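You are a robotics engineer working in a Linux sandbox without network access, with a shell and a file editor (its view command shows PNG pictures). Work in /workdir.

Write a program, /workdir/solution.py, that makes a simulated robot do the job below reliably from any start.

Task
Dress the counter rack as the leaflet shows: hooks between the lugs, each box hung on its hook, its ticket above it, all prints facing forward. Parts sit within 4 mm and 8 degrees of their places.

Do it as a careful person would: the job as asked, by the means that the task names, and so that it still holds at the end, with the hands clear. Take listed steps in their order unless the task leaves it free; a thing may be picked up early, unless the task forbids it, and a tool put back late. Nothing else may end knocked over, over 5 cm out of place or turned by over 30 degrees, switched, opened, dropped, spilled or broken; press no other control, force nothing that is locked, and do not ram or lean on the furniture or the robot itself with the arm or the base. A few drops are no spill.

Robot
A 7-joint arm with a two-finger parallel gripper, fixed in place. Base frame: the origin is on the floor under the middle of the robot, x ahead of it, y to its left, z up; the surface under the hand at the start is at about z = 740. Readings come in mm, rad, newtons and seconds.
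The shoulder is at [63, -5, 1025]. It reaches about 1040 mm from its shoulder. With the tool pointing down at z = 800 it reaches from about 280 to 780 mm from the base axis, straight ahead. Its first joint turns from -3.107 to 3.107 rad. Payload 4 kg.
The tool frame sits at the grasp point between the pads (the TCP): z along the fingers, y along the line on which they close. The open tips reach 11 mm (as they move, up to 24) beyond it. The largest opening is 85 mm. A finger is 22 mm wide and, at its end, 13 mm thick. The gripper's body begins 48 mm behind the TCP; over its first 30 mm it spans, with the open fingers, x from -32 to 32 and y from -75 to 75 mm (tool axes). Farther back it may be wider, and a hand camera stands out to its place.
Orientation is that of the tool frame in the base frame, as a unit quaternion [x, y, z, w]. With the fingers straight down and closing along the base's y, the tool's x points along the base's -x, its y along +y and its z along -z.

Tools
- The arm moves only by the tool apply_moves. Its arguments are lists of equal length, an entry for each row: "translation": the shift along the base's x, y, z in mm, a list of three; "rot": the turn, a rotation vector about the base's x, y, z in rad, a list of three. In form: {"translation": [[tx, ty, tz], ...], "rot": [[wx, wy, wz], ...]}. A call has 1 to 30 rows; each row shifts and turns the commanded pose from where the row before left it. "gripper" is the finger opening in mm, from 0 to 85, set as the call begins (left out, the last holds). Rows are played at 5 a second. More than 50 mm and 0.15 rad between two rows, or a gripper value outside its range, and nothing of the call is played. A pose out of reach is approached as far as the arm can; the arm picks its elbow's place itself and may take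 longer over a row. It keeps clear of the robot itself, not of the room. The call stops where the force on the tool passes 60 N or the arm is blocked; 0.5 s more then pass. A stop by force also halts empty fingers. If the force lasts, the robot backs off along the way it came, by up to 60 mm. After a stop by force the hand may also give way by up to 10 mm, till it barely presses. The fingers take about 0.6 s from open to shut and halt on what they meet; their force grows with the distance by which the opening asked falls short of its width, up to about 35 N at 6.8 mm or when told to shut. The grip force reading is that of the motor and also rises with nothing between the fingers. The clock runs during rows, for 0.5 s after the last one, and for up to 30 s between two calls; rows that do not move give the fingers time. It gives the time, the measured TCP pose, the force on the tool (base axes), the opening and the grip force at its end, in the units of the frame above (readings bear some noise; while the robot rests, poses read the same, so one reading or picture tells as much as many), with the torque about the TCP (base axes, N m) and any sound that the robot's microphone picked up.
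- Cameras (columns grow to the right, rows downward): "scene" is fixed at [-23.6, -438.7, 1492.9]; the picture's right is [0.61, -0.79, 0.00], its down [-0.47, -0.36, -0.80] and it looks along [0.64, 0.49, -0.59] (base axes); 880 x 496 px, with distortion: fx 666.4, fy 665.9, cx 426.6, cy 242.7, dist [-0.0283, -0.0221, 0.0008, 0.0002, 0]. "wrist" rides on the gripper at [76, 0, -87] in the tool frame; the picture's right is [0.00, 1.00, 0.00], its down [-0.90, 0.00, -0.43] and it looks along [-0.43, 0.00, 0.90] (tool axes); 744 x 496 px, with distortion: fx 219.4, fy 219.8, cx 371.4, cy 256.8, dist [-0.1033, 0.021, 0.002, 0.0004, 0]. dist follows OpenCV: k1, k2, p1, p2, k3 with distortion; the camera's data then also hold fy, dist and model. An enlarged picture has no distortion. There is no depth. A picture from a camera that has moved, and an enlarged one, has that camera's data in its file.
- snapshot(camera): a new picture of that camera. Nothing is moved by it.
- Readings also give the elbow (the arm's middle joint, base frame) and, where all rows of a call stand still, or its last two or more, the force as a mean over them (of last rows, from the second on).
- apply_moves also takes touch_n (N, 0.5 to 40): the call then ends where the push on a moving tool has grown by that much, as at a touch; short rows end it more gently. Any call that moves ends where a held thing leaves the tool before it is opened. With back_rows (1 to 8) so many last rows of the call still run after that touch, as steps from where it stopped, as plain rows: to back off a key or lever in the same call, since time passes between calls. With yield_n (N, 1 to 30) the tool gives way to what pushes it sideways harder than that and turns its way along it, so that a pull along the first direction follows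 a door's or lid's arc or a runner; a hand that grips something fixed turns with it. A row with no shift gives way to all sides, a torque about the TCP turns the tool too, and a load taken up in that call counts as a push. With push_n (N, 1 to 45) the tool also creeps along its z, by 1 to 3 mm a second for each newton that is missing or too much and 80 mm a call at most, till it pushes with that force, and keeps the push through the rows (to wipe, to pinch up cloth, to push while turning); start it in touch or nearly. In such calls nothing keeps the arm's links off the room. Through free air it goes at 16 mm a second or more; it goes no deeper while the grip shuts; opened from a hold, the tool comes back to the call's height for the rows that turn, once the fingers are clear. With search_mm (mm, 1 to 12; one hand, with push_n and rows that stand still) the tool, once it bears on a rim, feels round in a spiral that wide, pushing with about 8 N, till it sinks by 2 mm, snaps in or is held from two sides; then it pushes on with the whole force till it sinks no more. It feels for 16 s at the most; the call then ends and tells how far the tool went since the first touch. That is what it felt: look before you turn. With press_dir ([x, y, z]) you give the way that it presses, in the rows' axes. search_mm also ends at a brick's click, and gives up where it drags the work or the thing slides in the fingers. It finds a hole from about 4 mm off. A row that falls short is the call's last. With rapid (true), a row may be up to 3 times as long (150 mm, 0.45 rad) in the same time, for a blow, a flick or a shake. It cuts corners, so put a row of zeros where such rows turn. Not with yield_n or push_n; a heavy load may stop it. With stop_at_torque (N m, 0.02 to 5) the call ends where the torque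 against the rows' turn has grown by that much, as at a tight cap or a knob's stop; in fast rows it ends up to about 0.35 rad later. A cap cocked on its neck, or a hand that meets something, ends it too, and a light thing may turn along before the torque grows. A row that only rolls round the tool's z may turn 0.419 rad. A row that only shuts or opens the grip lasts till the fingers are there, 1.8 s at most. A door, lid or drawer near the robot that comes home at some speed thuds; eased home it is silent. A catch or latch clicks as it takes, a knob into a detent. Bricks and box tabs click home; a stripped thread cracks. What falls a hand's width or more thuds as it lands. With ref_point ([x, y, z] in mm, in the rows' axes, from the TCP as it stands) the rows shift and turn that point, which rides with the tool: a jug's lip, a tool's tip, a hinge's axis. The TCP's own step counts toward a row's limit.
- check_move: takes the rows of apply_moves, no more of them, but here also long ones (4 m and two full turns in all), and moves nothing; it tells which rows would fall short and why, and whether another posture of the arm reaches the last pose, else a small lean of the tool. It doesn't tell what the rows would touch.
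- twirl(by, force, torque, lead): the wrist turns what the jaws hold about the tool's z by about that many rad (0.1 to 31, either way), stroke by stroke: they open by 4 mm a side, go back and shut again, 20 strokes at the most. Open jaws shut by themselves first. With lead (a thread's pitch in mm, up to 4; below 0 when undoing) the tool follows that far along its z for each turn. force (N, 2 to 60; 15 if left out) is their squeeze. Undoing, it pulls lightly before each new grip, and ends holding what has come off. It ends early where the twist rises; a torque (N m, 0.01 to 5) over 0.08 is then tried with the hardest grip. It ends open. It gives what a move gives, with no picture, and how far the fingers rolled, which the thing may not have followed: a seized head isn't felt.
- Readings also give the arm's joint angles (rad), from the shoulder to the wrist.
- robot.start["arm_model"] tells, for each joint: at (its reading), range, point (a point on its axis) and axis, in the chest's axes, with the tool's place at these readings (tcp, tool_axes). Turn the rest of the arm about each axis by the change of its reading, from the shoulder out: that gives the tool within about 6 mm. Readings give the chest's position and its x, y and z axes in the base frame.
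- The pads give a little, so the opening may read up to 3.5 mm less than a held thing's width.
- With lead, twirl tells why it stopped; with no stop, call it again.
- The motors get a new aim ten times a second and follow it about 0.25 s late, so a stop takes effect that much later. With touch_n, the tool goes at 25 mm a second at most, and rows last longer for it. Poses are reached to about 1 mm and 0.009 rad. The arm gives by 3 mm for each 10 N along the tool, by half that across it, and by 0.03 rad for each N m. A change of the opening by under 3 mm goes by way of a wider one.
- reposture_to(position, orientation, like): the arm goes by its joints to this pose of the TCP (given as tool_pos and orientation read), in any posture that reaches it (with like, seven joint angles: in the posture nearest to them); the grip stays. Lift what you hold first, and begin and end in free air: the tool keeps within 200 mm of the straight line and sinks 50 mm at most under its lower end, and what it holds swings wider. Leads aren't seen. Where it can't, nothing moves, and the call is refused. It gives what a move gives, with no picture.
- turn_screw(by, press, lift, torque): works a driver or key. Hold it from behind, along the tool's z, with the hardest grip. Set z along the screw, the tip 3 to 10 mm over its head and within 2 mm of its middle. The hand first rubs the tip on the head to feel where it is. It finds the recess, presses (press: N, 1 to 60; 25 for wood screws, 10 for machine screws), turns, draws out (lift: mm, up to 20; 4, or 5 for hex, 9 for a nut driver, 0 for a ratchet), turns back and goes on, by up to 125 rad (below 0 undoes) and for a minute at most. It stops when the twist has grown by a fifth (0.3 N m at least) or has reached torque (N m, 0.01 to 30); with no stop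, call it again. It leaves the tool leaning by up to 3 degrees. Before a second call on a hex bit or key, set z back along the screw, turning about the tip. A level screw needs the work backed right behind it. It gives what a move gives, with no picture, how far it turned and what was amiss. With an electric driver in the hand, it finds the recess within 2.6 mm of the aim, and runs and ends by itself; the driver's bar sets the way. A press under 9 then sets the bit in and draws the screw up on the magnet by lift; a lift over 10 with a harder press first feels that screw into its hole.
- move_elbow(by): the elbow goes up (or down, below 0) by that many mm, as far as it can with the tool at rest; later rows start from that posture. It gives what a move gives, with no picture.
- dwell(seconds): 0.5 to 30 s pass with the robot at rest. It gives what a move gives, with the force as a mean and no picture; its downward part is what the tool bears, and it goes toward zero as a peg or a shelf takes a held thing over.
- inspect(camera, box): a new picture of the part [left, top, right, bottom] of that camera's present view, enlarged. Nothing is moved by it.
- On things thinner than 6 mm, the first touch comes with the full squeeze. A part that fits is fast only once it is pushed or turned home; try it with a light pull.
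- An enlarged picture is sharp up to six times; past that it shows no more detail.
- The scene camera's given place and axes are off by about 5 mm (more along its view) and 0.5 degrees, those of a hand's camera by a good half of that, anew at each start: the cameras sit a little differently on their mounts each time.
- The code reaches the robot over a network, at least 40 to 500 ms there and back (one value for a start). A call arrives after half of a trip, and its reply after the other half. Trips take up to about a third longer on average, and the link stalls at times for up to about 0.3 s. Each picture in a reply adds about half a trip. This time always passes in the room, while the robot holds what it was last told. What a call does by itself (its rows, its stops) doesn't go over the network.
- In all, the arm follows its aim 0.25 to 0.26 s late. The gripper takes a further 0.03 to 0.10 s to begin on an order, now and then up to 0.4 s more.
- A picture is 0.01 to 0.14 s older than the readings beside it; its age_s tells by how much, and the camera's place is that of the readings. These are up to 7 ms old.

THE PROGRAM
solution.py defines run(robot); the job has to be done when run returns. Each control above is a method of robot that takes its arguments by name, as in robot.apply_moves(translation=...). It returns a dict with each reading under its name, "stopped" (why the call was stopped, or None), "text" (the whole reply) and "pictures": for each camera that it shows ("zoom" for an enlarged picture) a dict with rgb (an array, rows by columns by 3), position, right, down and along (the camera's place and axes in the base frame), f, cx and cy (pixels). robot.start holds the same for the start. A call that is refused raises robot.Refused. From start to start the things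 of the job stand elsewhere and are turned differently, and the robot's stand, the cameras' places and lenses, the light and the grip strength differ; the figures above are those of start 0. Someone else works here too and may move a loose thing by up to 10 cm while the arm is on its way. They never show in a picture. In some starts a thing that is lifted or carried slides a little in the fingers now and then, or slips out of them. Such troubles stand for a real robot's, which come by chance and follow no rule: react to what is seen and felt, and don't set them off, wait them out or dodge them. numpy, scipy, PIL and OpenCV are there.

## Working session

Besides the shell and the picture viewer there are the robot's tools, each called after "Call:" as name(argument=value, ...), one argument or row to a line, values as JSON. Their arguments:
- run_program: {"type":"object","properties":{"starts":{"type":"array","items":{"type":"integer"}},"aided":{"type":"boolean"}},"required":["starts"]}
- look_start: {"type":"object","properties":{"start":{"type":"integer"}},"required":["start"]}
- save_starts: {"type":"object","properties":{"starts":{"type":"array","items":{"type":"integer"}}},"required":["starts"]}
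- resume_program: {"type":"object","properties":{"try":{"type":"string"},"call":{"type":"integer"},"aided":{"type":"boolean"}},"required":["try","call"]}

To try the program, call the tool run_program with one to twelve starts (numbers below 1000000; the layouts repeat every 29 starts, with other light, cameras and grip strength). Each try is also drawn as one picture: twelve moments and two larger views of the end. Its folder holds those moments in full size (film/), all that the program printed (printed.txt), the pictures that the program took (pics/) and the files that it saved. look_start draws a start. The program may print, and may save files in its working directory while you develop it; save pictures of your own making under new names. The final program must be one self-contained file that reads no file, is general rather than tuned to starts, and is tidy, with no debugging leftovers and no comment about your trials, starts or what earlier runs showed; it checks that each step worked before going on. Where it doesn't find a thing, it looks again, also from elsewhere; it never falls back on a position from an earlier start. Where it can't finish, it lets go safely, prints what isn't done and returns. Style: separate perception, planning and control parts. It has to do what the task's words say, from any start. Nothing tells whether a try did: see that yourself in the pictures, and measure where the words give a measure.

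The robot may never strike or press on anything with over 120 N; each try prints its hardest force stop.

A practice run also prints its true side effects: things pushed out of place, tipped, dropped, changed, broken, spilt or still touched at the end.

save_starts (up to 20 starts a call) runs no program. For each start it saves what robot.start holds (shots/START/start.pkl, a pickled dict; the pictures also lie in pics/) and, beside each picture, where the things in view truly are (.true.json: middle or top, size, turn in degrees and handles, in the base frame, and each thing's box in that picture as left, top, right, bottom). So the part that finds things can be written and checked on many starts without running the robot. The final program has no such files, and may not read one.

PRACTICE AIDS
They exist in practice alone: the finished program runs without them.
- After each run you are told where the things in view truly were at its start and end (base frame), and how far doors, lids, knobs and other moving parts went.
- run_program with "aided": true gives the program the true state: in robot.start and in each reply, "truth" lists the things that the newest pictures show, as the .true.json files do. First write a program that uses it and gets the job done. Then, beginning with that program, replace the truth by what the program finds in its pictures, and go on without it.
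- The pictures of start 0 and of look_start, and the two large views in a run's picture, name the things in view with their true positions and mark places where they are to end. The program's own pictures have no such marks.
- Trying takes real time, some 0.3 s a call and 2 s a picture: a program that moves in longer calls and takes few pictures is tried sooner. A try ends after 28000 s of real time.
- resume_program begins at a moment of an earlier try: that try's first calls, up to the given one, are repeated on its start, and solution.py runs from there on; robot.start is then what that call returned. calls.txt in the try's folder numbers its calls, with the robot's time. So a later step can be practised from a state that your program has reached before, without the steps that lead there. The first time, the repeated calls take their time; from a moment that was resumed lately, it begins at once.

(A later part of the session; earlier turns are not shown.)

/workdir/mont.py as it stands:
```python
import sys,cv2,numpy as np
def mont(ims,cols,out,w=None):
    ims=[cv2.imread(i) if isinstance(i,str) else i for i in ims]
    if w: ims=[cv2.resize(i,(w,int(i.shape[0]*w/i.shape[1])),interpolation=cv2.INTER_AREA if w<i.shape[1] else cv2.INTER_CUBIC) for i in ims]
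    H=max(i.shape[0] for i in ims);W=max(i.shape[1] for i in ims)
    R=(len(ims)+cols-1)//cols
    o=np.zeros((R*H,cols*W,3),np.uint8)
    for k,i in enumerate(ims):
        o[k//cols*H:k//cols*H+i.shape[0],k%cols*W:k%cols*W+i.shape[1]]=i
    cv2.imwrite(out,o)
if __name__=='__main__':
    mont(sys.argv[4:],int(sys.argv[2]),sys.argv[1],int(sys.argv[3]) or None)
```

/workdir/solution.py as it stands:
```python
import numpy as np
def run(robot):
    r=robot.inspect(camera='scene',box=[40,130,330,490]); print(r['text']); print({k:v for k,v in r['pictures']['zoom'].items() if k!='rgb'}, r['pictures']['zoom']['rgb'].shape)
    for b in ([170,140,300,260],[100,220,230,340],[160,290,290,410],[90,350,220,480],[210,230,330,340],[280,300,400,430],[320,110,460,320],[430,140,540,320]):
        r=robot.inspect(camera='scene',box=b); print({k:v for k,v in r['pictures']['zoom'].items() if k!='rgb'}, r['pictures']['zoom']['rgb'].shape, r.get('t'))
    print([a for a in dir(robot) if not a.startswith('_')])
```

Call:
run_program(
  starts=[1],
  aided=true,
)

```text
start 1: the program ran to its end; ended at 4 s after 9 calls; force stops 0; side effects: none; picture: runs/004_start1/film.png
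truly, at the start (base frame, mm): display hook middle [314.0, 561.0, 787.0], turned -40.0 degrees; crayon box middle [554.0, 121.0, 797.0], turned -55.0 degrees; hook ticket middle [694.0, 151.0, 770.0], turned -37.0 degrees; display hook middle [356.0, 526.0, 787.0], turned -40.0 degrees; chalk box middle [415.0, 287.0, 793.0], turned -121.0 degrees; hook ticket middle [714.0, 178.0, 770.0], turned -37.0 degrees; display hook middle [397.0, 491.0, 787.0], turned -40.0 degrees; paper clip box middle [511.0, 180.0, 784.0], turned -39.0 degrees; hook ticket middle [671.0, 120.0, 770.0], turned -37.0 degrees
truly, at the end (base frame, mm): display hook middle [314.0, 561.0, 787.0], turned -40.0 degrees; crayon box middle [554.0, 121.0, 797.0], turned -55.0 degrees; hook ticket middle [694.0, 151.0, 770.0], turned -37.0 degrees; display hook middle [356.0, 526.0, 787.0], turned -40.0 degrees; chalk box middle [415.0, 287.0, 793.0], turned -121.0 degrees; hook ticket middle [714.0, 178.0, 770.0], turned -37.0 degrees; display hook middle [397.0, 491.0, 787.0], turned -40.0 degrees; paper clip box middle [511.0, 180.0, 784.0], turned -39.0 degrees; hook ticket middle [671.0, 120.0, 770.0], turned -37.0 degrees
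1.35 times; it has an f, cx and cy of its own
{'position': array([-153. ,  599.9, 1630.7]), 'right': array([-0.3942, -0.919 ,  0.    ]), 'down': array([-0.6894,  0.2957, -0.6612]), 'along': array([ 0.6077, -0.2606, -0.7502]), 'f': 844.4, 'cx': 638.7, 'cy': 155.3, 'age_s': 0.108} (497, 880, 3)
{'position': array([-153. ,  599.9, 1630.7]), 'right': array([-0.3942, -0.919 ,  0.    ]), 'down': array([-0.6894,  0.2957, -0.6612]), 'along': array([ 0.6077, -0.2606, -0.7502]), 'f': 2570.3, 'cx': 1232.5, 'cy': 426.1, 'age_s': 0.061} (497, 880, 3) None
{'position': array([-153. ,  599.9, 1630.7]), 'right': array([-0.3942, -0.919 ,  0.    ]), 'down': array([-0.6894,  0.2957, -0.6612]), 'along': array([ 0.6077, -0.2606, -0.7502]), 'f': 2559.3, 'cx': 1520.4, 'cy': 94.6, 'age_s': 0.081} (497, 880, 3) None
{'position': array([-153. ,  599.9, 1630.7]), 'right': array([-0.3942, -0.919 ,  0.    ]), 'down': array([-0.6894,  0.2957, -0.6612]), 'along': array([ 0.6077, -0.2606, -0.7502]), 'f': 2561.2, 'cx': 1271.8, 'cy': -194.6, 'age_s': 0.101} (497, 880, 3) None
{'position': array([-153. ,  599.9, 1630.7]), 'right': array([-0.3942, -0.919 ,  0.    ]), 'down': array([-0.6894,  0.2957, -0.6612]), 'along': array([ 0.6077, -0.2606, -0.7502]), 'f': 2326.4, 'cx': 1464.0, 'cy': -401.5, 'age_s': 0.064} (497, 880, 3) None
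{'position': array([-153. ,  599.9, 1630.7]), 'right': array([-0.3942, -0.919 ,  0.    ]), 'down': array([-0.6894,  0.2957, -0.6612]), 'along': array([ 0.6077, -0.2606, -0.7502]), 'f': 2809.0, 'cx': 1146.5, 'cy': 57.6, 'age_s': 0.057} (497, 880, 3) None
{'position': array([-153. ,  599.9, 1630.7]), 'right': array([-0.3942, -0.919 ,  0.    ]), 'down': array([-0.6894,  0.2957, -0.6612]), 'along': array([ 0.6077, -0.2606, -0.7502]), 'f': 2375.1, 'cx': 770.5, 'cy': -218.2, 'age_s': 0.067} (497, 880, 3) None
{'position': array([-153. ,  599.9, 1630.7]), 'right': array([-0.3942, -0.919 ,  0.    ]), 'down': array([-0.6894,  0.2957, -0.6612]), 'along': array([ 0.6077, -0.2606, -0.7502]), 'f': 1474.6, 'cx': 526.6, 'cy': 314.4, 'age_s': 0.087} (497, 880, 3) None
{'position': array([-153. ,  599.9, 1630.7]), 'right': array([-0.3942, -0.919 ,  0.    ]), 'down': array([-0.6894,  0.2957, -0.6612]), 'along': array([ 0.6077, -0.2606, -0.7502]), 'f': 1720.8, 'cx': 278.7, 'cy': 283.8, 'age_s': 0.09} (497, 880, 3) None
['Refused', 'start']
```

```bash
cd /workdir; ls -R runs/004_start1 | head -50; cat runs/004_start1/calls.txt; python3 mont.py tmp/a.png 2 0 runs/004_start1/pics/*zoom*.png
```

```text
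runs/004_start1:
calls.txt
film
film.png
pics
printed.txt
solution.py

runs/004_start1/film:
00_0s.png
01_0s.png
02_0s.png
03_0s.png
04_0s.png
05_0s.png
06_4s.png
07_4s.png
08_4s.png
09_4s.png
10_4s.png
11_4s.png

runs/004_start1/pics:
000_scene.json
000_scene.png
000_wrist.json
000_wrist.png
001_zoom.json
001_zoom.png
002_zoom.json
002_zoom.png
003_zoom.json
003_zoom.png
004_zoom.json
004_zoom.png
005_zoom.json
005_zoom.png
006_zoom.json
006_zoom.png
007_zoom.json
007_zoom.png
008_zoom.json
008_zoom.png
009_zoom.json
009_zoom.png
1 0.2 s inspect
2 0.6 s inspect
3 1.1 s inspect
4 1.5 s inspect
5 1.9 s inspect
6 2.4 s inspect
7 2.8 s inspect
8 3.2 s inspect
9 3.7 s inspect
```

View /workdir/tmp/a.png

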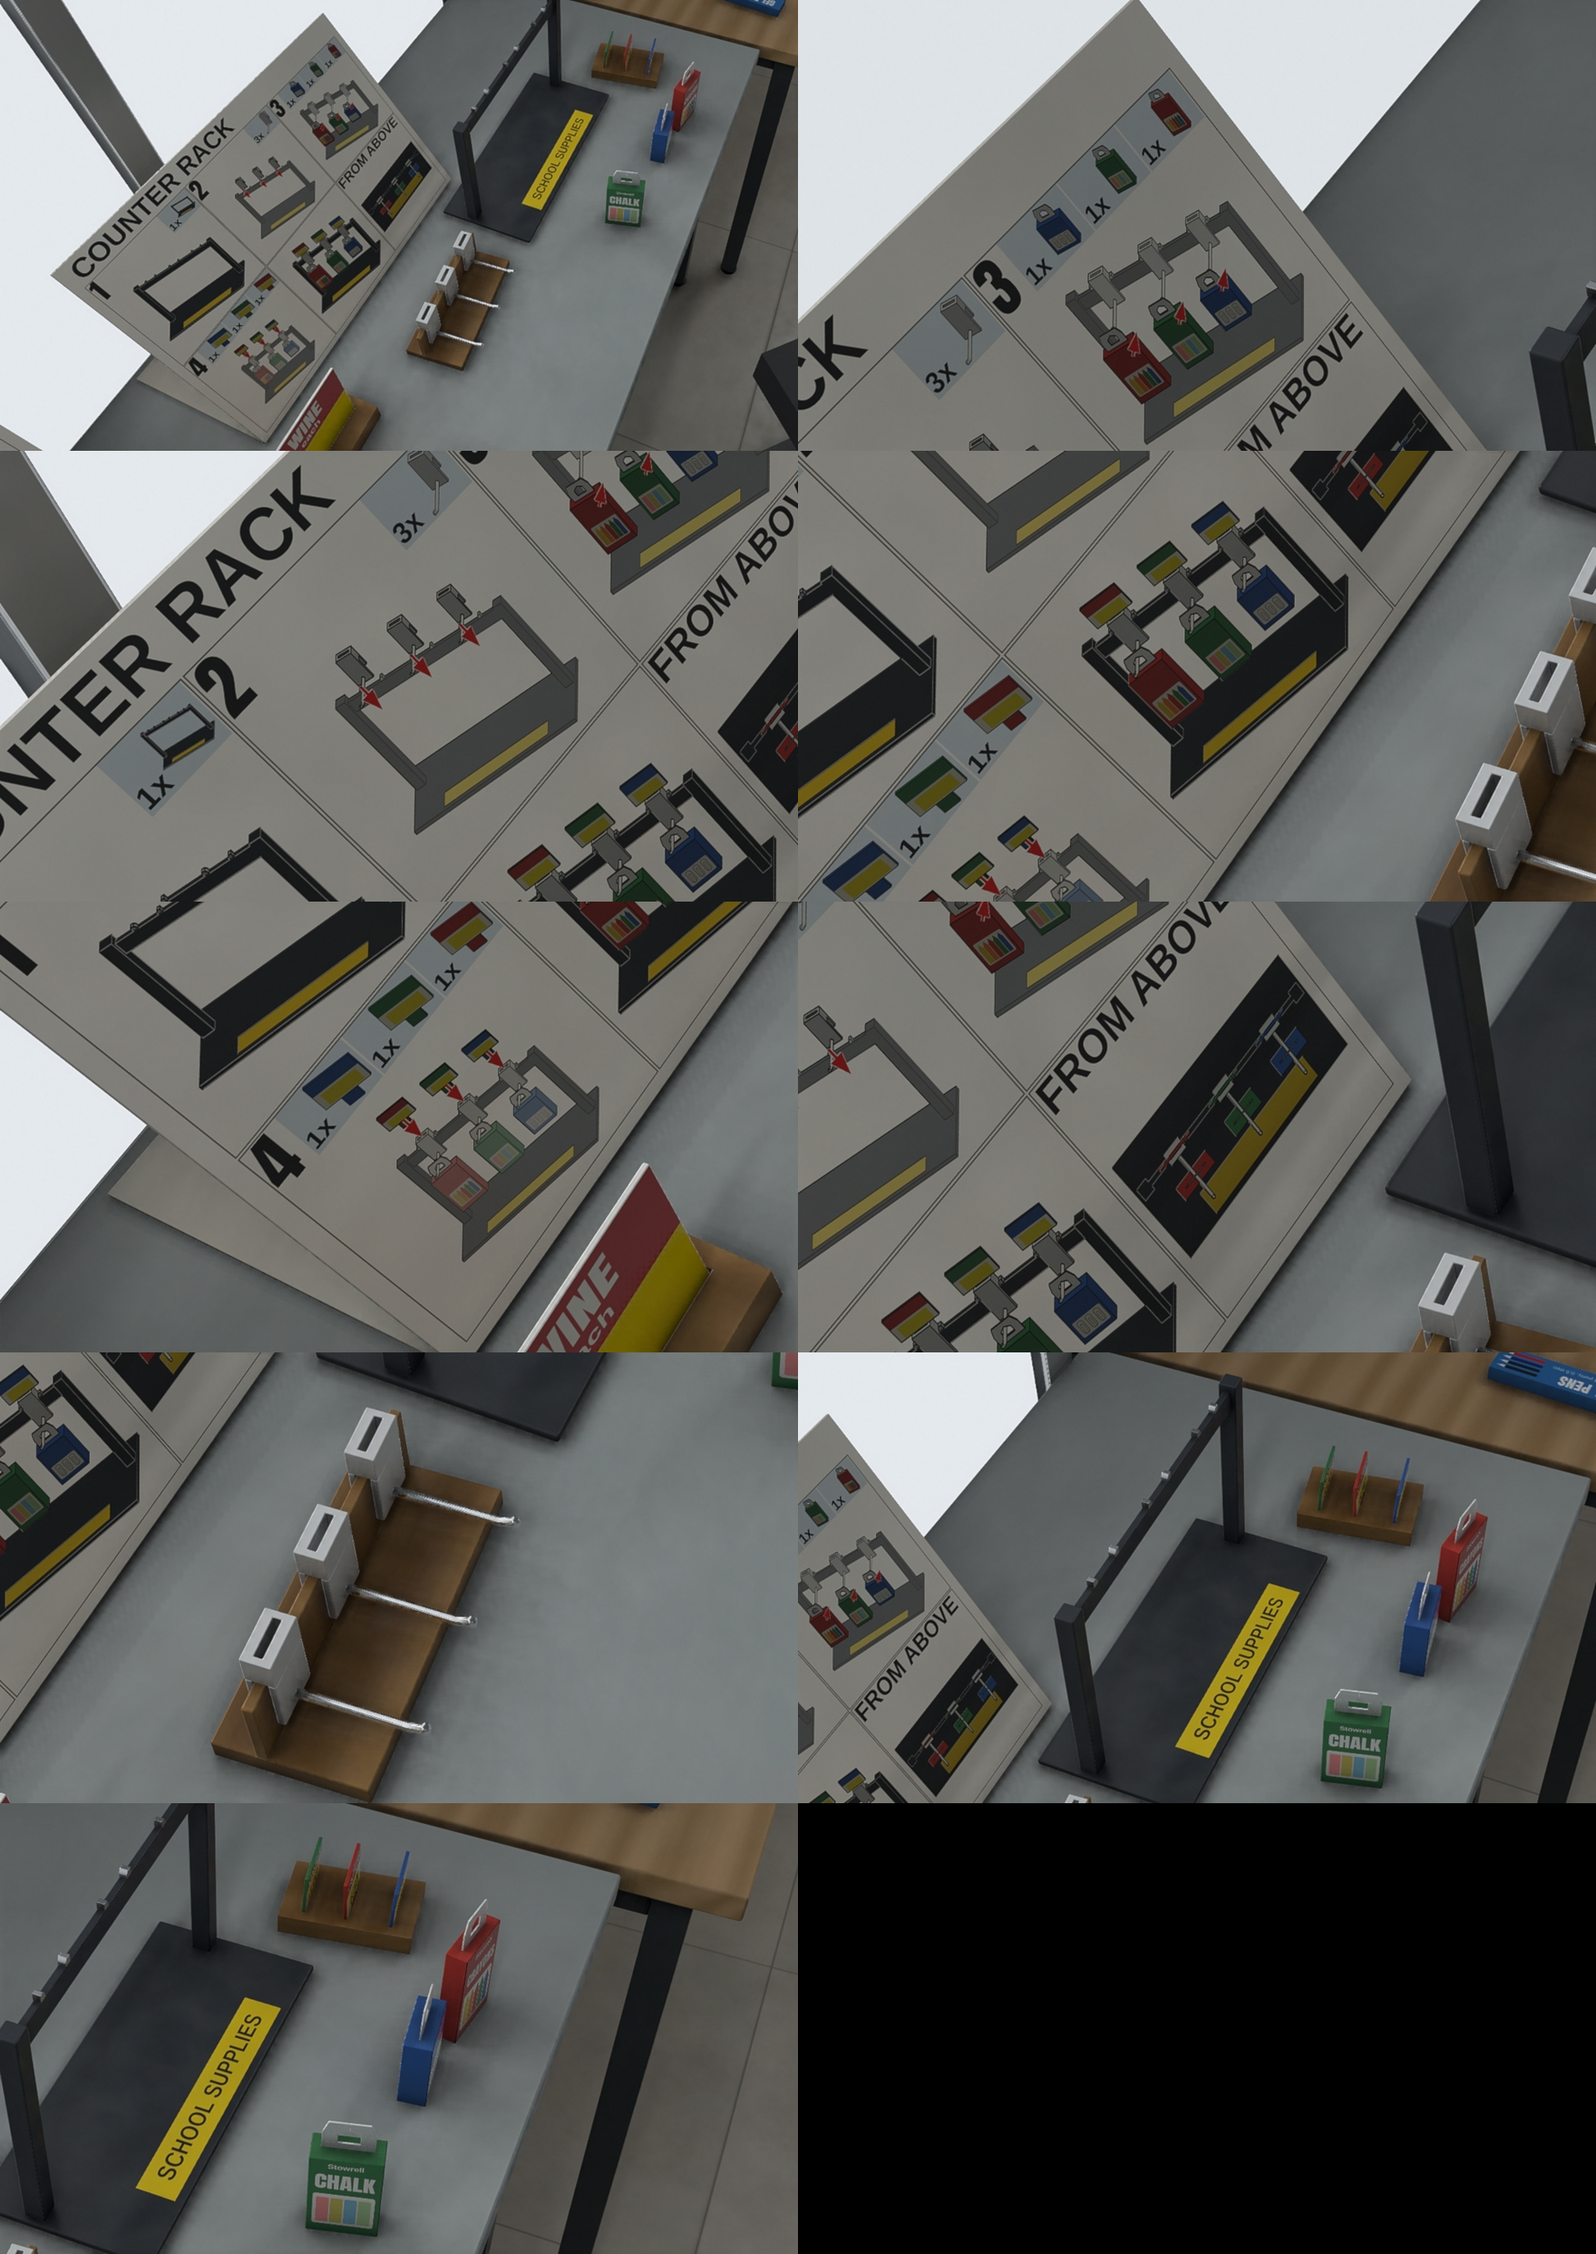

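View /workdir/runs/004_start1/film.png

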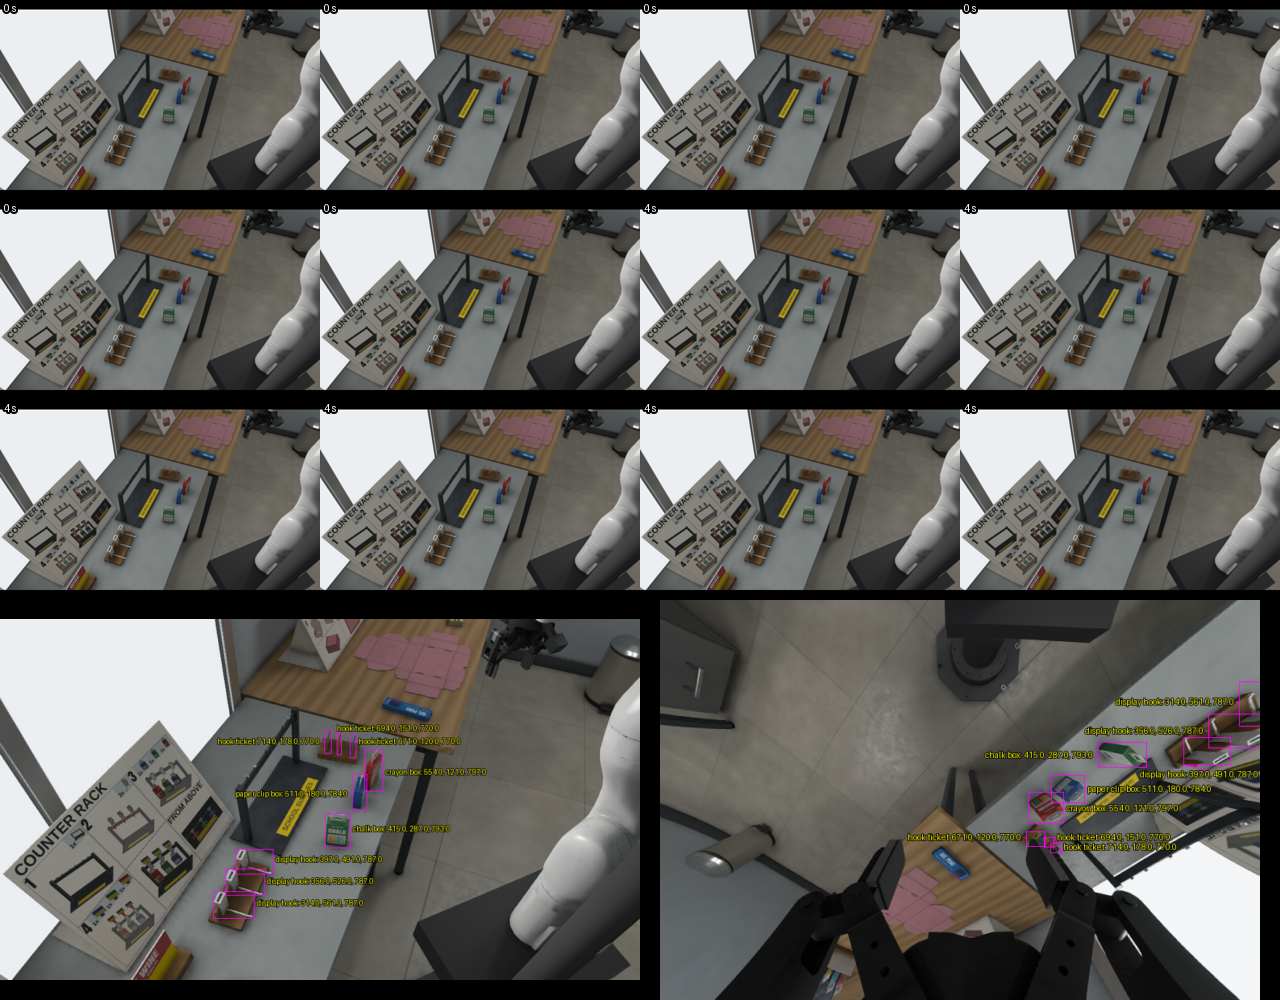

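```bash
cd /workdir; cat > lib0.py <<'E'
import numpy as np, cv2, pickle, time
from scipy.spatial.transform import Rotation as Rot
def tool_R(yaw,tilt=0.0):
    """yaw: direction opposite to the camera's side; tilt leans the fingers that way"""
    return Rot.from_euler('z',yaw).as_matrix()@Rot.from_euler('y',-tilt).as_matrix()@np.diag([-1.,1,-1])
class Arm:
    def __init__(s,robot):
        s.r=robot; s.last=robot.start; s.sync(); s.log=[]
    def sync(s):
        s.p=np.array(s.last['tool_pos'],float); s.R=Rot.from_quat(s.last['orientation']).as_matrix()
    def rows(s,p,R,step=45,rs=0.14):
        d=np.array(p,float)-s.p; w=Rot.from_matrix(R@s.R.T).as_rotvec()
        n=max(1,int(np.ceil(max(np.linalg.norm(d)/step,np.linalg.norm(w)/rs))))
        return [list(map(float,d/n))]*n,[list(map(float,w/n))]*n
    def go(s,p,R=None,step=45,rs=0.14,**k):
        R=s.R if R is None else R
        T,W=s.rows(p,R,step,rs)
        for i in range(0,len(T),30):
            t0=time.time()
            s.last=s.r.apply_moves(translation=T[i:i+30],rot=W[i:i+30],**k)
            if s.last['stopped']: break
        s.p=np.array(p,float); s.R=R
        e=np.array(s.last['tool_pos'])-s.p; er=Rot.from_matrix(Rot.from_quat(s.last['orientation']).as_matrix()@R.T).as_rotvec()
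        print('go',np.round(p,1),'err',e.round(2),er.round(4),'q',s.last['joint angles'],'F',s.last['contact_force'],'gap',s.last['finger_gap'],s.last['stopped'],list(s.last.get('pictures',{})))
        if s.last['stopped']: s.sync()
        return s.last
    def zoom(s,P,half,name=''):
        c=s.r.snapshot(camera='wrist')['pictures']['wrist'] if False else None
        R=Rot.from_quat(s.last['orientation']).as_matrix(); p=np.array(s.last['tool_pos'])
        Rc=R@np.array([[0,1,0],[-.9021,0,-.4314],[-.4314,0,.9021]]).T; pc=p+R@np.array([76,0,-87.])
        x=(np.array(P)-pc)@Rc; c=s.r.start['pictures']['wrist']
        a=x[:2]/x[2]; r2=a@a; a=a*(1+c['dist'][0]*r2+c['dist'][1]*r2*r2)
        u=a*c['f']+[c['cx'],c['cy']]; h=c['f']*half/x[2]
        box=[max(0,u[0]-h*1.5),max(0,u[1]-h),min(744,u[0]+h*1.5),min(496,u[1]+h)]
        r=s.r.inspect(camera='wrist',box=[int(round(b)) for b in box])
        s.log.append(dict(name=name,pic=r['pictures']['zoom'],state={k:v for k,v in s.last.items() if k!='pictures'}))
        return r
    def snap(s,name=''):
        r=s.r.snapshot(camera='wrist')
        s.log.append(dict(name=name,pic=r['pictures']['wrist'],state={k:v for k,v in s.last.items() if k!='pictures'}))
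        return r
    def save(s): pickle.dump(s.log,open('log.pkl','wb'))
E
cat lib0.py > solution.py; cat >> solution.py <<'E'
def run(robot):
    a=Arm(robot)
    r=a.go([520,200,1020],tool_R(0)); print(r['text']); print(r.keys())
    r=a.snap(); print(r['text']); print(r.keys())
    T,W=a.rows([620,-60,1000],tool_R(0)); r=robot.check_move(translation=T,rot=W); print(r)
    T,W=a.rows([620,-260,1000],tool_R(0)); r=robot.check_move(translation=T,rot=W); print(r)
    for y in (130,45,-40,-100,-200):
        a.go([620,y,1000],tool_R(0))
    for y in (-40,45,130):
        a.go([620,y,1000],tool_R(0,0.5))
    r=a.zoom([700,130,920],40); print(r['text']); print(r.keys())
    r=robot.dwell(seconds=0.5); print(r['text']); print(r.keys())
    a.save()
E
python3 - <<'E'
import json,pickle,numpy as np,cv2
from mont import mont
for s in range(0,32):
    st=pickle.load(open(f'shots/{s}/start.pkl','rb'))
    w=st['pictures']['wrist']
    if s<4: print({k:v for k,v in w.items() if k!='rgb'})
    for c in ['scene','wrist']:
        for t in json.load(open(f'shots/{s}/pics/000_{c}.true.json'))['things']:
            if t['name'][:4] in('coun','leaf','tick') and s<12: print(s,t)
E
```

```text
{'position': array([ 387.7,  317.3, 1104.1]), 'right': array([-3.e-04,  1.e+00,  1.e-03]), 'down': array([ 9.021e-01, -1.000e-04,  4.314e-01]), 'along': array([ 4.314e-01,  9.000e-04, -9.021e-01]), 'f': 219.4, 'cx': 371.4, 'cy': 256.8, 'fy': 219.8, 'dist': array([-0.1033,  0.021 ,  0.002 ,  0.0004,  0.    ]), 'model': 'radial', 'age_s': 0.033}
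{'position': array([ 364.3,  -96.4, 1196.9]), 'right': array([ 0.0013,  1.    , -0.    ]), 'down': array([ 0.9025, -0.0012,  0.4305]), 'along': array([ 4.305e-01, -6.000e-04, -9.025e-01]), 'f': 219.4, 'cx': 371.4, 'cy': 256.8, 'fy': 219.8, 'dist': array([-0.1033,  0.021 ,  0.002 ,  0.0004,  0.    ]), 'model': 'radial', 'age_s': 0.032}
{'position': array([  57.2,  440.8, 1152.6]), 'right': array([-1.7e-03,  1.0e+00, -4.0e-04]), 'down': array([0.9029, 0.0017, 0.4299]), 'along': array([ 4.299e-01,  4.000e-04, -9.029e-01]), 'f': 219.4, 'cx': 371.4, 'cy': 256.8, 'fy': 219.8, 'dist': array([-0.1033,  0.021 ,  0.002 ,  0.0004,  0.    ]), 'model': 'radial', 'age_s': 0.015}
2 {'name': 'counter rack', 'centre': [441.0, 434.0, 835.0], 'size': [310.0, 135.0, 191.0], 'yaw': -45.0, 'tilt': 0, 'foot_top_z': [740.0, 931.0], 'box': [416, 163, 620, 387]}
2 {'name': 'counter rack', 'centre': [441.0, 434.0, 835.0], 'size': [310.0, 135.0, 191.0], 'yaw': -45.0, 'tilt': 0, 'foot_top_z': [740.0, 931.0], 'box': [307, 270, 451, 411]}
{'position': array([ 117.5,  323. , 1189.6]), 'right': array([ 1.1e-03,  1.0e+00, -9.0e-04]), 'down': array([ 9.025e-01, -6.000e-04,  4.308e-01]), 'along': array([ 0.4308, -0.0013, -0.9025]), 'f': 219.4, 'cx': 371.4, 'cy': 256.8, 'fy': 219.8, 'dist': array([-0.1033,  0.021 ,  0.002 ,  0.0004,  0.    ]), 'model': 'radial', 'age_s': 0.049}
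3 {'name': 'counter rack', 'centre': [441.0, 363.0, 835.0], 'size': [310.0, 135.0, 191.0], 'yaw': -45.0, 'tilt': 0, 'foot_top_z': [740.0, 931.0], 'box': [347, 126, 457, 306]}
3 {'name': 'counter rack', 'centre': [441.0, 363.0, 835.0], 'size': [310.0, 135.0, 191.0], 'yaw': -45.0, 'tilt': 0, 'foot_top_z': [740.0, 931.0], 'box': [326, 239, 460, 402]}
4 {'name': 'counter rack', 'centre': [295.0, -619.0, 835.0], 'size': [310.0, 135.0, 191.0], 'yaw': -180.0, 'tilt': 0, 'foot_top_z': [740.0, 931.0], 'box': [394, 186, 533, 350]}
4 {'name': 'counter rack', 'centre': [295.0, -619.0, 835.0], 'size': [310.0, 135.0, 191.0], 'yaw': -180.0, 'tilt': 0, 'foot_top_z': [740.0, 931.0], 'box': [-67, 8, 276, 322]}
5 {'name': 'counter rack', 'centre': [669.0, -5.0, 835.0], 'size': [310.0, 135.0, 191.0], 'yaw': -90.0, 'tilt': 0, 'foot_top_z': [740.0, 931.0], 'box': [363, 173, 481, 332]}
5 {'name': 'counter rack', 'centre': [669.0, -5.0, 835.0], 'size': [310.0, 135.0, 191.0], 'yaw': -90.0, 'tilt': 0, 'foot_top_z': [740.0, 931.0], 'box': [369, 267, 540, 368]}
6 {'name': 'counter rack', 'centre': [582.0, 292.0, 835.0], 'size': [310.0, 135.0, 191.0], 'yaw': -45.0, 'tilt': 0, 'foot_top_z': [740.0, 931.0], 'box': [347, 121, 483, 319]}
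6 {'name': 'counter rack', 'centre': [582.0, 292.0, 835.0], 'size': [310.0, 135.0, 191.0], 'yaw': -45.0, 'tilt': 0, 'foot_top_z': [740.0, 931.0], 'box': [325, 171, 496, 352]}
10 {'name': 'leaflet', 'centre': [464.0, 670.0, 873.0], 'size': [420.0, 193.0, 265.0], 'yaw': -44.0, 'tilt': 0, 'foot_top_z': [740.0, 1005.0], 'box': [116, 135, 413, 370]}
10 {'name': 'leaflet', 'centre': [464.0, 670.0, 873.0], 'size': [420.0, 193.0, 265.0], 'yaw': -44.0, 'tilt': 0, 'foot_top_z': [740.0, 1005.0], 'box': [389, 184, 959, 579]}
11 {'name': 'ticket holder', 'centre': [662.0, -231.0, 749.0], 'size': [70.0, 110.0, 18.0], 'yaw': -73.0, 'tilt': 0, 'foot_top_z': [740.0, 758.0], 'box': [521, 161, 588, 207]}
11 {'name': 'ticket holder', 'centre': [662.0, -231.0, 749.0], 'size': [70.0, 110.0, 18.0], 'yaw': -73.0, 'tilt': 0, 'foot_top_z': [740.0, 758.0], 'box': [382, 275, 426, 327]}
```

Call:
run_program(
  starts=[0],
  aided=true,
)

```text
start 0: the program ran to its end; ended at 12 s after 14 calls; force stops 0; side effects: none; picture: runs/005_start0/film.png
truly, at the start (base frame, mm): display hook middle [578.0, 370.0, 787.0], turned -86.0 degrees; crayon box middle [618.0, -196.0, 797.0], turned -47.0 degrees; hook ticket middle [733.0, -241.0, 770.0], turned -114.0 degrees; display hook middle [581.0, 316.0, 787.0], turned -86.0 degrees; chalk box middle [522.0, 117.0, 793.0], turned 42.0 degrees; hook ticket middle [763.0, -255.0, 770.0], turned -114.0 degrees; display hook middle [585.0, 262.0, 787.0], turned -86.0 degrees; paper clip box middle [448.0, -50.0, 784.0], turned -100.0 degrees; hook ticket middle [698.0, -226.0, 770.0], turned -114.0 degrees; hook holder middle [600.0, 317.0, 768.0], turned -86.0 degrees; number two tile middle [480.0, 527.0, 776.0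], turned -90.0 degrees; number one tile middle [552.0, 553.0, 776.0], turned -90.0 degrees; number five tile middle [480.0, 579.0, 776.0], turned -90.0 degrees; number nine tile middle [552.0, 605.0, 776.0], turned -90.0 degrees; number three tile middle [480.0, 631.0, 776.0], turned -90.0 degrees; tile holder middle [516.0, 605.0, 750.0], turned -90.0 degrees
truly, at the end (base frame, mm): display hook middle [578.0, 370.0, 787.0], turned -86.0 degrees; crayon box middle [618.0, -196.0, 797.0], turned -47.0 degrees; hook ticket middle [733.0, -241.0, 770.0], turned -114.0 degrees; display hook middle [581.0, 316.0, 787.0], turned -86.0 degrees; chalk box middle [522.0, 117.0, 793.0], turned 42.0 degrees; hook ticket middle [763.0, -255.0, 770.0], turned -114.0 degrees; display hook middle [585.0, 262.0, 787.0], turned -86.0 degrees; paper clip box middle [448.0, -50.0, 784.0], turned -100.0 degrees; hook ticket middle [698.0, -226.0, 770.0], turned -114.0 degrees; counter rack middle [669.0, 45.0, 835.0], turned -90.0 degrees; hook holder middle [600.0, 317.0, 768.0], turned -86.0 degrees; leaflet middle [858.0, 427.0, 873.0], turned -91.0 degrees
.0, 'tilt': 0, 'foot_top_z': [740.0, 931.0]}, {'name': 'number two tile', 'centre': [480.0, 527.0, 776.0], 'size': [34.0, 6.0, 62.0], 'yaw': -90.0, 'tilt': 0, 'foot_top_z': [745.0, 807.0]}, {'name': 'number one tile', 'centre': [552.0, 553.0, 776.0], 'size': [34.0, 6.0, 62.0], 'yaw': -90.0, 'tilt': 0, 'foot_top_z': [745.0, 807.0]}, {'name': 'leaflet', 'centre': [858.0, 427.0, 873.0], 'size': [420.0, 193.0, 265.0], 'yaw': -91.0, 'tilt': 0, 'foot_top_z': [740.0, 1005.0]}], 'pictures': {}}
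go [ 620  130 1000] err [-0.5 -0.3 -1.1] [0.004 0.004 0.   ] q [0.175, 0.684, -0.106, 1.03, 0.063, 1.435, 2.876] F [-1.2, -0.3, -0.3] gap 85.1 None []
go [ 620   45 1000] err [-0.3 -0.4 -0.4] [ 0.006 -0.002  0.002] q [0.016, 0.646, -0.119, 1.098, 0.068, 1.401, 3.021] F [-0.2, 0.1, 0.3] gap 85.1 None []
go [ 620  -40 1000] err [-0.3 -0.2 -1.1] [ 0.004 -0.002  0.002] q [-0.26, 0.674, -0.38, 1.093, 0.234, 1.415, 3.063] F [0.4, 0.4, -0.6] gap 85.1 None []
go [ 620 -100 1000] err [ 0.3  0.2 -0.3] [ 0.004 -0.002  0.002] q [-0.464, 0.74, -0.635, 1.047, 0.41, 1.468, 3.063] F [-0.1, 0.0, -0.3] gap 85.1 None []
go [ 620 -200 1000] err [-0.3 -0.8 -1.9] [ 0.006 -0.002  0.   ] q [-0.723, 0.946, -1.131, 0.906, 0.824, 1.658, 3.067] F [0.2, 0.0, -0.1] gap 85.1 None []
go [ 620  -40 1000] err [ 0.  -1.6  0.6] [-0.0039  0.0028 -0.001 ] q [-0.883, 0.696, -1.318, 1.707, 1.044, 0.909, 2.402] F [-0.2, 0.1, 0.4] gap 85.1 None []
go [ 620   45 1000] err [ 0.7 -1.  -0.5] [-0.0014  0.0008 -0.0024] q [-0.654, 0.651, -1.237, 1.707, 1.059, 0.923, 2.211] F [-0.1, -0.7, 0.5] gap 85.1 None []
go [ 620  130 1000] err [1.  0.  0.4] [ 0.0005  0.0028 -0.0019] q [-0.403, 0.656, -1.173, 1.646, 1.089, 0.995, 2.049] F [1.1, 0.1, 0.4] gap 85.1 None []
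6.18 times; it has an f, cx and cy of its own
dict_keys(['stopped', 'text', '6.18 times; it has an f, cx and cy of its own', 'truth', 'pictures'])
t: 11.9
tool_pos: [620.8, 129.6, 1000.6]
orientation: [0.001, 0.969, 0.001, 0.247]
contact_force: [0.5, -0.3, 0.3]
mean force: [-0.11, -0.19, 0.15]
wrist_torque: [-0.01, -0.05, 0.01]
finger_gap: 85.1
grasp_force: 0.1
joint angles: [-0.408, 0.656, -1.175, 1.648, 1.089, 0.991, 2.051]
elbow: [287.3, -107.3, 1363.3]
chest position: [0.1, 0.1, 1024.7]
chest axes: [[1.0, 0.0, 0.0], [0.0, 1.0, 0.0], [0.0, 0.0, 1.0]]
dict_keys(['stopped', 'text', 't', 'tool_pos', 'orientation', 'contact_force', 'mean force', 'wrist_torque', 'finger_gap', 'grasp_force', 'joint angles', 'elbow', 'chest position', 'chest axes', 'truth', 'pictures'])
```

```bash
cd /workdir; d=$(ls -d runs/* | tail -1); cat $d/printed.txt | cut -c1-900; cat $d/calls.txt; ls $d $d/pics
```

```text
go [ 520  200 1020] err [ 0.1 -0.6 -0.4] [0.004 0.002 0.002] q [0.312, 0.489, -0.152, 1.307, 0.068, 1.351, 2.681] F [0.1, 0.3, 0.5] gap 85.1 None []
t: 1.2
tool_pos: [520.1, 199.4, 1019.6]
orientation: [-0.001, 1.0, 0.002, -0.001]
contact_force: [0.1, 0.3, 0.5]
wrist_torque: [-0.02, -0.03, 0.01]
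finger_gap: 85.1
grasp_force: 0.1
joint angles: [0.312, 0.489, -0.152, 1.307, 0.068, 1.351, 2.681]
elbow: [247.4, 57.6, 1395.0]
joints allow a turn about the tool's z of: [6.283, -1.047]
chest position: [0.1, 0.1, 1024.7]
chest axes: [[1.0, 0.0, 0.0], [0.0, 1.0, 0.0], [0.0, 0.0, 1.0]]
dict_keys(['stopped', 'text', 't', 'tool_pos', 'orientation', 'contact_force', 'wrist_torque', 'finger_gap', 'grasp_force', 'joint angles', 'elbow', "joints allow a turn about the tool's z of", 'chest position', 'chest axes', 'truth', 'pictures'])
taken
dict_keys(['stopped', 'text', 'taken', 'truth', 'pictures'])
{'stopped': None, 'text': 'every row is in reach', 'every row is in reach': '', 'truth': [{'name': 'display hook', 'centre': [578.0, 370.0, 787.0], 'size': [26.0, 78.0, 51.0], 'yaw': -86.0, 'tilt': 1, 'foot_top_z': [761.0, 813.0]}, {'name': 'crayon box', 'centre': [618.0, -196.0, 797.0], 'size': [54.0, 18.0, 114.0], 'yaw': -47.0, 'tilt': 0, 'foot_top_z': [740.0, 854.0]}, {'name': 'hook ticket', 'centre': [733.0, -241.0, 770.0], 'size': [54.0, 3.0, 50.0], 'yaw': -114.0, 'tilt': 3, 'foot_top_z': [745.0, 795.0]}, {'name': 'display hook', 'centre': [581.0, 316.0, 787.0], 'size': [26.0, 78.0, 51.0], 'yaw': -86.0, 'tilt': 1, 'foot_top_z': [761.0, 813.0]}, {'name': 'chalk box', 'centre': [522.0, 117.0, 793.0], 'size': [50.0, 22.0, 106.0], 'yaw': 42.0, 'tilt': 0, 'foot_top_z': [740.0, 846.0]}, {'name': 'hook ticket', 'centre': [763.0, -255.0, 770.0], 'size': [54.0, 3.0, 50.0], 'yaw': -114.0, 'ti
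{'stopped': None, 'text': 'every row is in reach', 'every row is in reach': '', 'truth': [{'name': 'display hook', 'centre': [578.0, 370.0, 787.0], 'size': [26.0, 78.0, 51.0], 'yaw': -86.0, 'tilt': 1, 'foot_top_z': [761.0, 813.0]}, {'name': 'crayon box', 'centre': [618.0, -196.0, 797.0], 'size': [54.0, 18.0, 114.0], 'yaw': -47.0, 'tilt': 0, 'foot_top_z': [740.0, 854.0]}, {'name': 'hook ticket', 'centre': [733.0, -241.0, 770.0], 'size': [54.0, 3.0, 50.0], 'yaw': -114.0, 'tilt': 3, 'foot_top_z': [745.0, 795.0]}, {'name': 'display hook', 'centre': [581.0, 316.0, 787.0], 'size': [26.0, 78.0, 51.0], 'yaw': -86.0, 'tilt': 1, 'foot_top_z': [761.0, 813.0]}, {'name': 'chalk box', 'centre': [522.0, 117.0, 793.0], 'size': [50.0, 22.0, 106.0], 'yaw': 42.0, 'tilt': 0, 'foot_top_z': [740.0, 846.0]}, {'name': 'hook ticket', 'centre': [763.0, -255.0, 770.0], 'size': [54.0, 3.0, 50.0], 'yaw': -114.0, 'ti
go [ 620  130 1000] err [-0.5 -0.3 -1.1] [0.004 0.004 0.   ] q [0.175, 0.684, -0.106, 1.03, 0.063, 1.435, 2.876] F [-1.2, -0.3, -0.3] gap 85.1 None []
go [ 620   45 1000] err [-0.3 -0.4 -0.4] [ 0.006 -0.002  0.002] q [0.016, 0.646, -0.119, 1.098, 0.068, 1.401, 3.021] F [-0.2, 0.1, 0.3] gap 85.1 None []
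go [ 620  -40 1000] err [-0.3 -0.2 -1.1] [ 0.004 -0.002  0.002] q [-0.26, 0.674, -0.38, 1.093, 0.234, 1.415, 3.063] F [0.4, 0.4, -0.6] gap 85.1 None []
go [ 620 -100 1000] err [ 0.3  0.2 -0.3] [ 0.004 -0.002  0.002] q [-0.464, 0.74, -0.635, 1.047, 0.41, 1.468, 3.063] F [-0.1, 0.0, -0.3] gap 85.1 None []
go [ 620 -200 1000] err [-0.3 -0.8 -1.9] [ 0.006 -0.002  0.   ] q [-0.723, 0.946, -1.131, 0.906, 0.824, 1.658, 3.067] F [0.2, 0.0, -0.1] gap 85.1 None []
go [ 620  -40 1000] err [ 0.  -1.6  0.6] [-0.0039  0.0028 -0.001 ] q [-0.883, 0.696, -1.318, 1.707, 1.044, 0.909, 2.402] F [-0.2, 0.1, 0.4] gap 85.1 None []
go [ 620   45 1000] err [ 0.7 -1.  -0.5] [-0.0014  0.0008 -0.0024] q [-0.654, 0.651, -1.237, 1.707, 1.059, 0.923, 2.211] F [-0.1, -0.7, 0.5] gap 85.1 None []
go [ 620  130 1000] err [1.  0.  0.4] [ 0.0005  0.0028 -0.0019] q [-0.403, 0.656, -1.173, 1.646, 1.089, 0.995, 2.049] F [1.1, 0.1, 0.4] gap 85.1 None []
6.18 times; it has an f, cx and cy of its own
dict_keys(['stopped', 'text', '6.18 times; it has an f, cx and cy of its own', 'truth', 'pictures'])
t: 11.9
tool_pos: [620.8, 129.6, 1000.6]
orientation: [0.001, 0.969, 0.001, 0.247]
contact_force: [0.5, -0.3, 0.3]
mean force: [-0.11, -0.19, 0.15]
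wrist_torque: [-0.01, -0.05, 0.01]
finger_gap: 85.1
grasp_force: 0.1
joint angles: [-0.408, 0.656, -1.175, 1.648, 1.089, 0.991, 2.051]
elbow: [287.3, -107.3, 1363.3]
chest position: [0.1, 0.1, 1024.7]
chest axes: [[1.0, 0.0, 0.0], [0.0, 1.0, 0.0], [0.0, 0.0, 1.0]]
dict_keys(['stopped', 'text', 't', 'tool_pos', 'orientation', 'contact_force', 'mean force', 'wrist_torque', 'finger_gap', 'grasp_force', 'joint angles', 'elbow', 'chest position', 'chest axes', 'truth', 'pictures'])
1 1.2 s apply_moves
2 1.4 s snapshot
3 1.5 s check_move
4 1.6 s check_move
5 2.9 s apply_moves
6 3.9 s apply_moves
7 4.9 s apply_moves
8 5.9 s apply_moves
9 7.2 s apply_moves
10 8.6 s apply_moves
11 9.6 s apply_moves
12 10.7 s apply_moves
13 10.8 s inspect
14 11.9 s dwell
runs/005_start0:
calls.txt
film
film.png
log.pkl
pics
printed.txt
solution.py

runs/005_start0/pics:
000_scene.json
000_scene.png
000_wrist.json
000_wrist.png
002_wrist.json
002_wrist.png
014_zoom.json
014_zoom.png
```

```bash
cd /workdir; cat >> lib0.py <<'E'
    def view(s,P,yaw,tilt,off=(30,0,90),half=50,name='',snap=False):
        R=tool_R(np.radians(yaw),np.radians(tilt)); p=np.array(P,float)-R@np.array(off,float)
        s.go(p,R); s.last=s.r.dwell(seconds=0.6)
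        s.zoom(P,half,name)
        if snap: s.snap(name+'_full')
E
cat lib0.py > solution.py; cat >> solution.py <<'E'
def run(robot):
    a=Arm(robot)
    H=[590,316,795]
    a.view(H,0,0,(50,0,90),45,'hook',True)
    a.view(H,0,35,(20,0,90),40,'hook')
    a.view(H,45,20,(20,0,90),40,'hook')
    a.view([590,262,790],90,35,(0,0,90),40,'hook')
    a.view(H,135,10,(20,0,90),40,'hook')
    a.view(H,180,10,(10,0,80),40,'hook')
    a.go([560,200,1030],tool_R(np.pi))
    B=[700,45,925]
    a.view(B,180,0,(50,0,90),110,'rack',True)
    a.view(B,180,0,(20,0,60),35,'rack')
    a.view(B,135,0,(20,0,70),50,'rack')
    a.view(B,90,0,(20,0,70),50,'rack',True)
    a.view(B,45,0,(20,0,70),50,'rack')
    a.view(B,0,0,(60,0,90),110,'rack',True)
    a.view(B,0,0,(20,0,60),35,'rack')
    a.view(B,0,40,(0,0,70),35,'rack')
    a.view([690,45,835],0,40,(0,0,200),130,'rack')
    a.go([600,260,1000],tool_R(0.3,0.8))
    a.view([850,430,870],0,55,(0,0,250),140,'leaflet')
    a.zoom([825,295,800],60,'leaflet_above')
    a.zoom([825,430,800],60,'leaflet_done')
    a.go([560,100,1000],tool_R(0.3,0.3))
    C=[522,117,810]
    a.view(C,60,0,(40,0,90),50,'chalk')
    a.view(C,132,30,(0,0,110),60,'chalk')
    a.zoom([522,117,835],25,'chalk_tab')
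    a.go([500,60,1000],tool_R(0.6,0.0))
    C=[448,-50,800]
    a.view(C,-10,30,(0,0,100),55,'clip')
    a.zoom([448,-50,817],25,'clip_tab')
    a.view(C,80,10,(0,0,100),55,'clip')
    a.go([500,-150,1000],tool_R(0.6,0.0))
    C=[618,-196,815]
    a.view(C,43,30,(0,0,110),65,'crayon')
    a.zoom([618,-196,843],25,'crayon_tab')
    a.go([600,-200,1000],tool_R(0.3,0.0))
    C=[733,-241,780]
    a.view(C,-24,20,(0,0,130),50,'ticket')
    a.view(C,66,10,(20,0,100),50,'ticket')
    a.save()
E
```

```text
(no output)
```

Call:
run_program(
  starts=[0],
)

```text
start 0: the program crashed; ended at 82 s after 81 calls; force stops 0; side effects: none; picture: runs/006_start0/film.png
truly, at the start (base frame, mm): display hook middle [578.0, 370.0, 787.0], turned -86.0 degrees; crayon box middle [618.0, -196.0, 797.0], turned -47.0 degrees; hook ticket middle [733.0, -241.0, 770.0], turned -114.0 degrees; display hook middle [581.0, 316.0, 787.0], turned -86.0 degrees; chalk box middle [522.0, 117.0, 793.0], turned 42.0 degrees; hook ticket middle [763.0, -255.0, 770.0], turned -114.0 degrees; display hook middle [585.0, 262.0, 787.0], turned -86.0 degrees; paper clip box middle [448.0, -50.0, 784.0], turned -100.0 degrees; hook ticket middle [698.0, -226.0, 770.0], turned -114.0 degrees; hook holder middle [600.0, 317.0, 768.0], turned -86.0 degrees; number two tile middle [480.0, 527.0, 776.0], turned -90.0 degrees; number one tile middle [552.0, 553.0, 776.0], turned -90.0 degrees; number five tile middle [480.0, 579.0, 776.0], turned -90.0 degrees; number nine tile middle [552.0, 605.0, 776.0], turned -90.0 degrees; number three tile middle [480.0, 631.0, 776.0], turned -90.0 degrees; tile holder middle [516.0, 605.0, 750.0], turned -90.0 degrees
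truly, at the end (base frame, mm): display hook middle [578.0, 370.0, 787.0], turned -86.0 degrees; crayon box middle [618.0, -196.0, 797.0], turned -47.0 degrees; hook ticket middle [733.0, -241.0, 770.0], turned -114.0 degrees; display hook middle [581.0, 316.0, 787.0], turned -86.0 degrees; chalk box middle [522.0, 117.0, 793.0], turned 42.0 degrees; hook ticket middle [763.0, -255.0, 770.0], turned -114.0 degrees; display hook middle [585.0, 262.0, 787.0], turned -86.0 degrees; paper clip box middle [448.0, -50.0, 784.0], turned -100.0 degrees; hook ticket middle [698.0, -226.0, 770.0], turned -114.0 degrees; counter rack middle [669.0, 45.0, 835.0], turned -90.0 degrees; ticket holder middle [731.0, -241.0, 749.0], turned -114.0 degrees; pen carton middle [465.0, -445.0, 748.0], turned -6.0 degrees
2, 1.3] gap 85.1 None []
go [ 560  100 1000] err [-148.9   97.5   -2.8] [ 0.0776 -0.2869 -1.5794] q [0.709, 0.361, -0.244, 1.735, 0.606, 1.3, 0.635] F [-0.5, -0.4, 0.6] gap 85.1 None []
go [542.  151.6 900. ] err [-148.1    98.76   -3.7 ] [ 0.0161 -0.5681 -1.5031] q [0.738, 0.538, -0.384, 1.874, 0.805, 1.082, 1.054] F [-0.4, -0.2, 0.5] gap 85.1 None []
go [558.8  76.1 905.3] err [-146.8    98.07   -2.26] [-0.0028  0.451  -1.5435] q [-0.899, 0.941, -1.464, 2.197, 0.843, 0.532, 2.782] F [-0.9, 0.0, -0.8] gap 85.1 None []
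go [ 500   60 1000] err [-147.3   98.4   -2.4] [-0.2279 -0.5166 -1.5027] q [0.281, 0.387, -0.831, 1.824, 0.653, 1.477, 0.867] F [-0.2, -0.5, 0.6] gap 85.1 None []
go [398.8 -41.3 886.6] err [-146.76   97.82   -2.1 ] [ 0.2832 -0.3496 -1.5467] q [0.876, 0.325, -0.265, 2.435, 0.691, 0.965, -0.426] F [-0.8, -0.2, 0.6] gap 85.1 None []
go [445.  -67.1 898.5] err [-182.18  118.3   -11.08] [ 0.4633 -0.5157 -2.7413] q [0.546, 0.337, -0.73, 2.527, 0.899, 1.016, -0.346] F [0.1, -0.5, -0.6] gap 85.1 None []
go [ 500 -150 1000] err [-182.5  118.4  -11.3] [-0.4305 -0.9505 -2.6247] q [0.148, 0.333, -0.452, 2.002, 0.595, 1.501, 0.068] F [-0.1, -0.4, 0.4] gap 85.1 None []
go [ 577.8 -233.5  910.3] err [-182.48  118.51  -11.66] [ 0.7684 -0.042  -2.7208] q [-0.576, 0.284, -0.707, 2.339, 1.127, 0.679, -0.077] F [0.2, 1.0, -0.9] gap 85.1 None []
go [ 600 -200 1000] err [-181.2  119.   -11.9] [-0.6848 -0.789  -2.6249] q [-0.051, 0.574, -0.398, 1.6, 0.648, 1.662, 0.12] F [0.3, 0.8, 0.6] gap 85.1 None []
go [ 692.4 -222.9  902.2] err [-181.48  118.62  -11.76] [-0.177  -0.5273 -2.7699] q [-0.12, 0.82, -0.208, 1.292, 0.452, 1.513, -0.358] F [0.3, -1.0, -0.8] gap 85.1 None []
Traceback (most recent call last):
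  File "solution.py", line 88, in run
    a.view(C,-24,20,(0,0,130),50,'ticket')
    ~~~~~~^^^^^^^^^^^^^^^^^^^^^^^^^^^^^^^^
  File "solution.py", line 46, in view
    s.zoom(P,half,name)
    ~~~~~~^^^^^^^^^^^^^
  File "solution.py", line 35, in zoom
    r=s.r.inspect(camera='wrist',box=[int(round(b)) for b in box])
Refused: 9129 is not a number from 0 to 744
```

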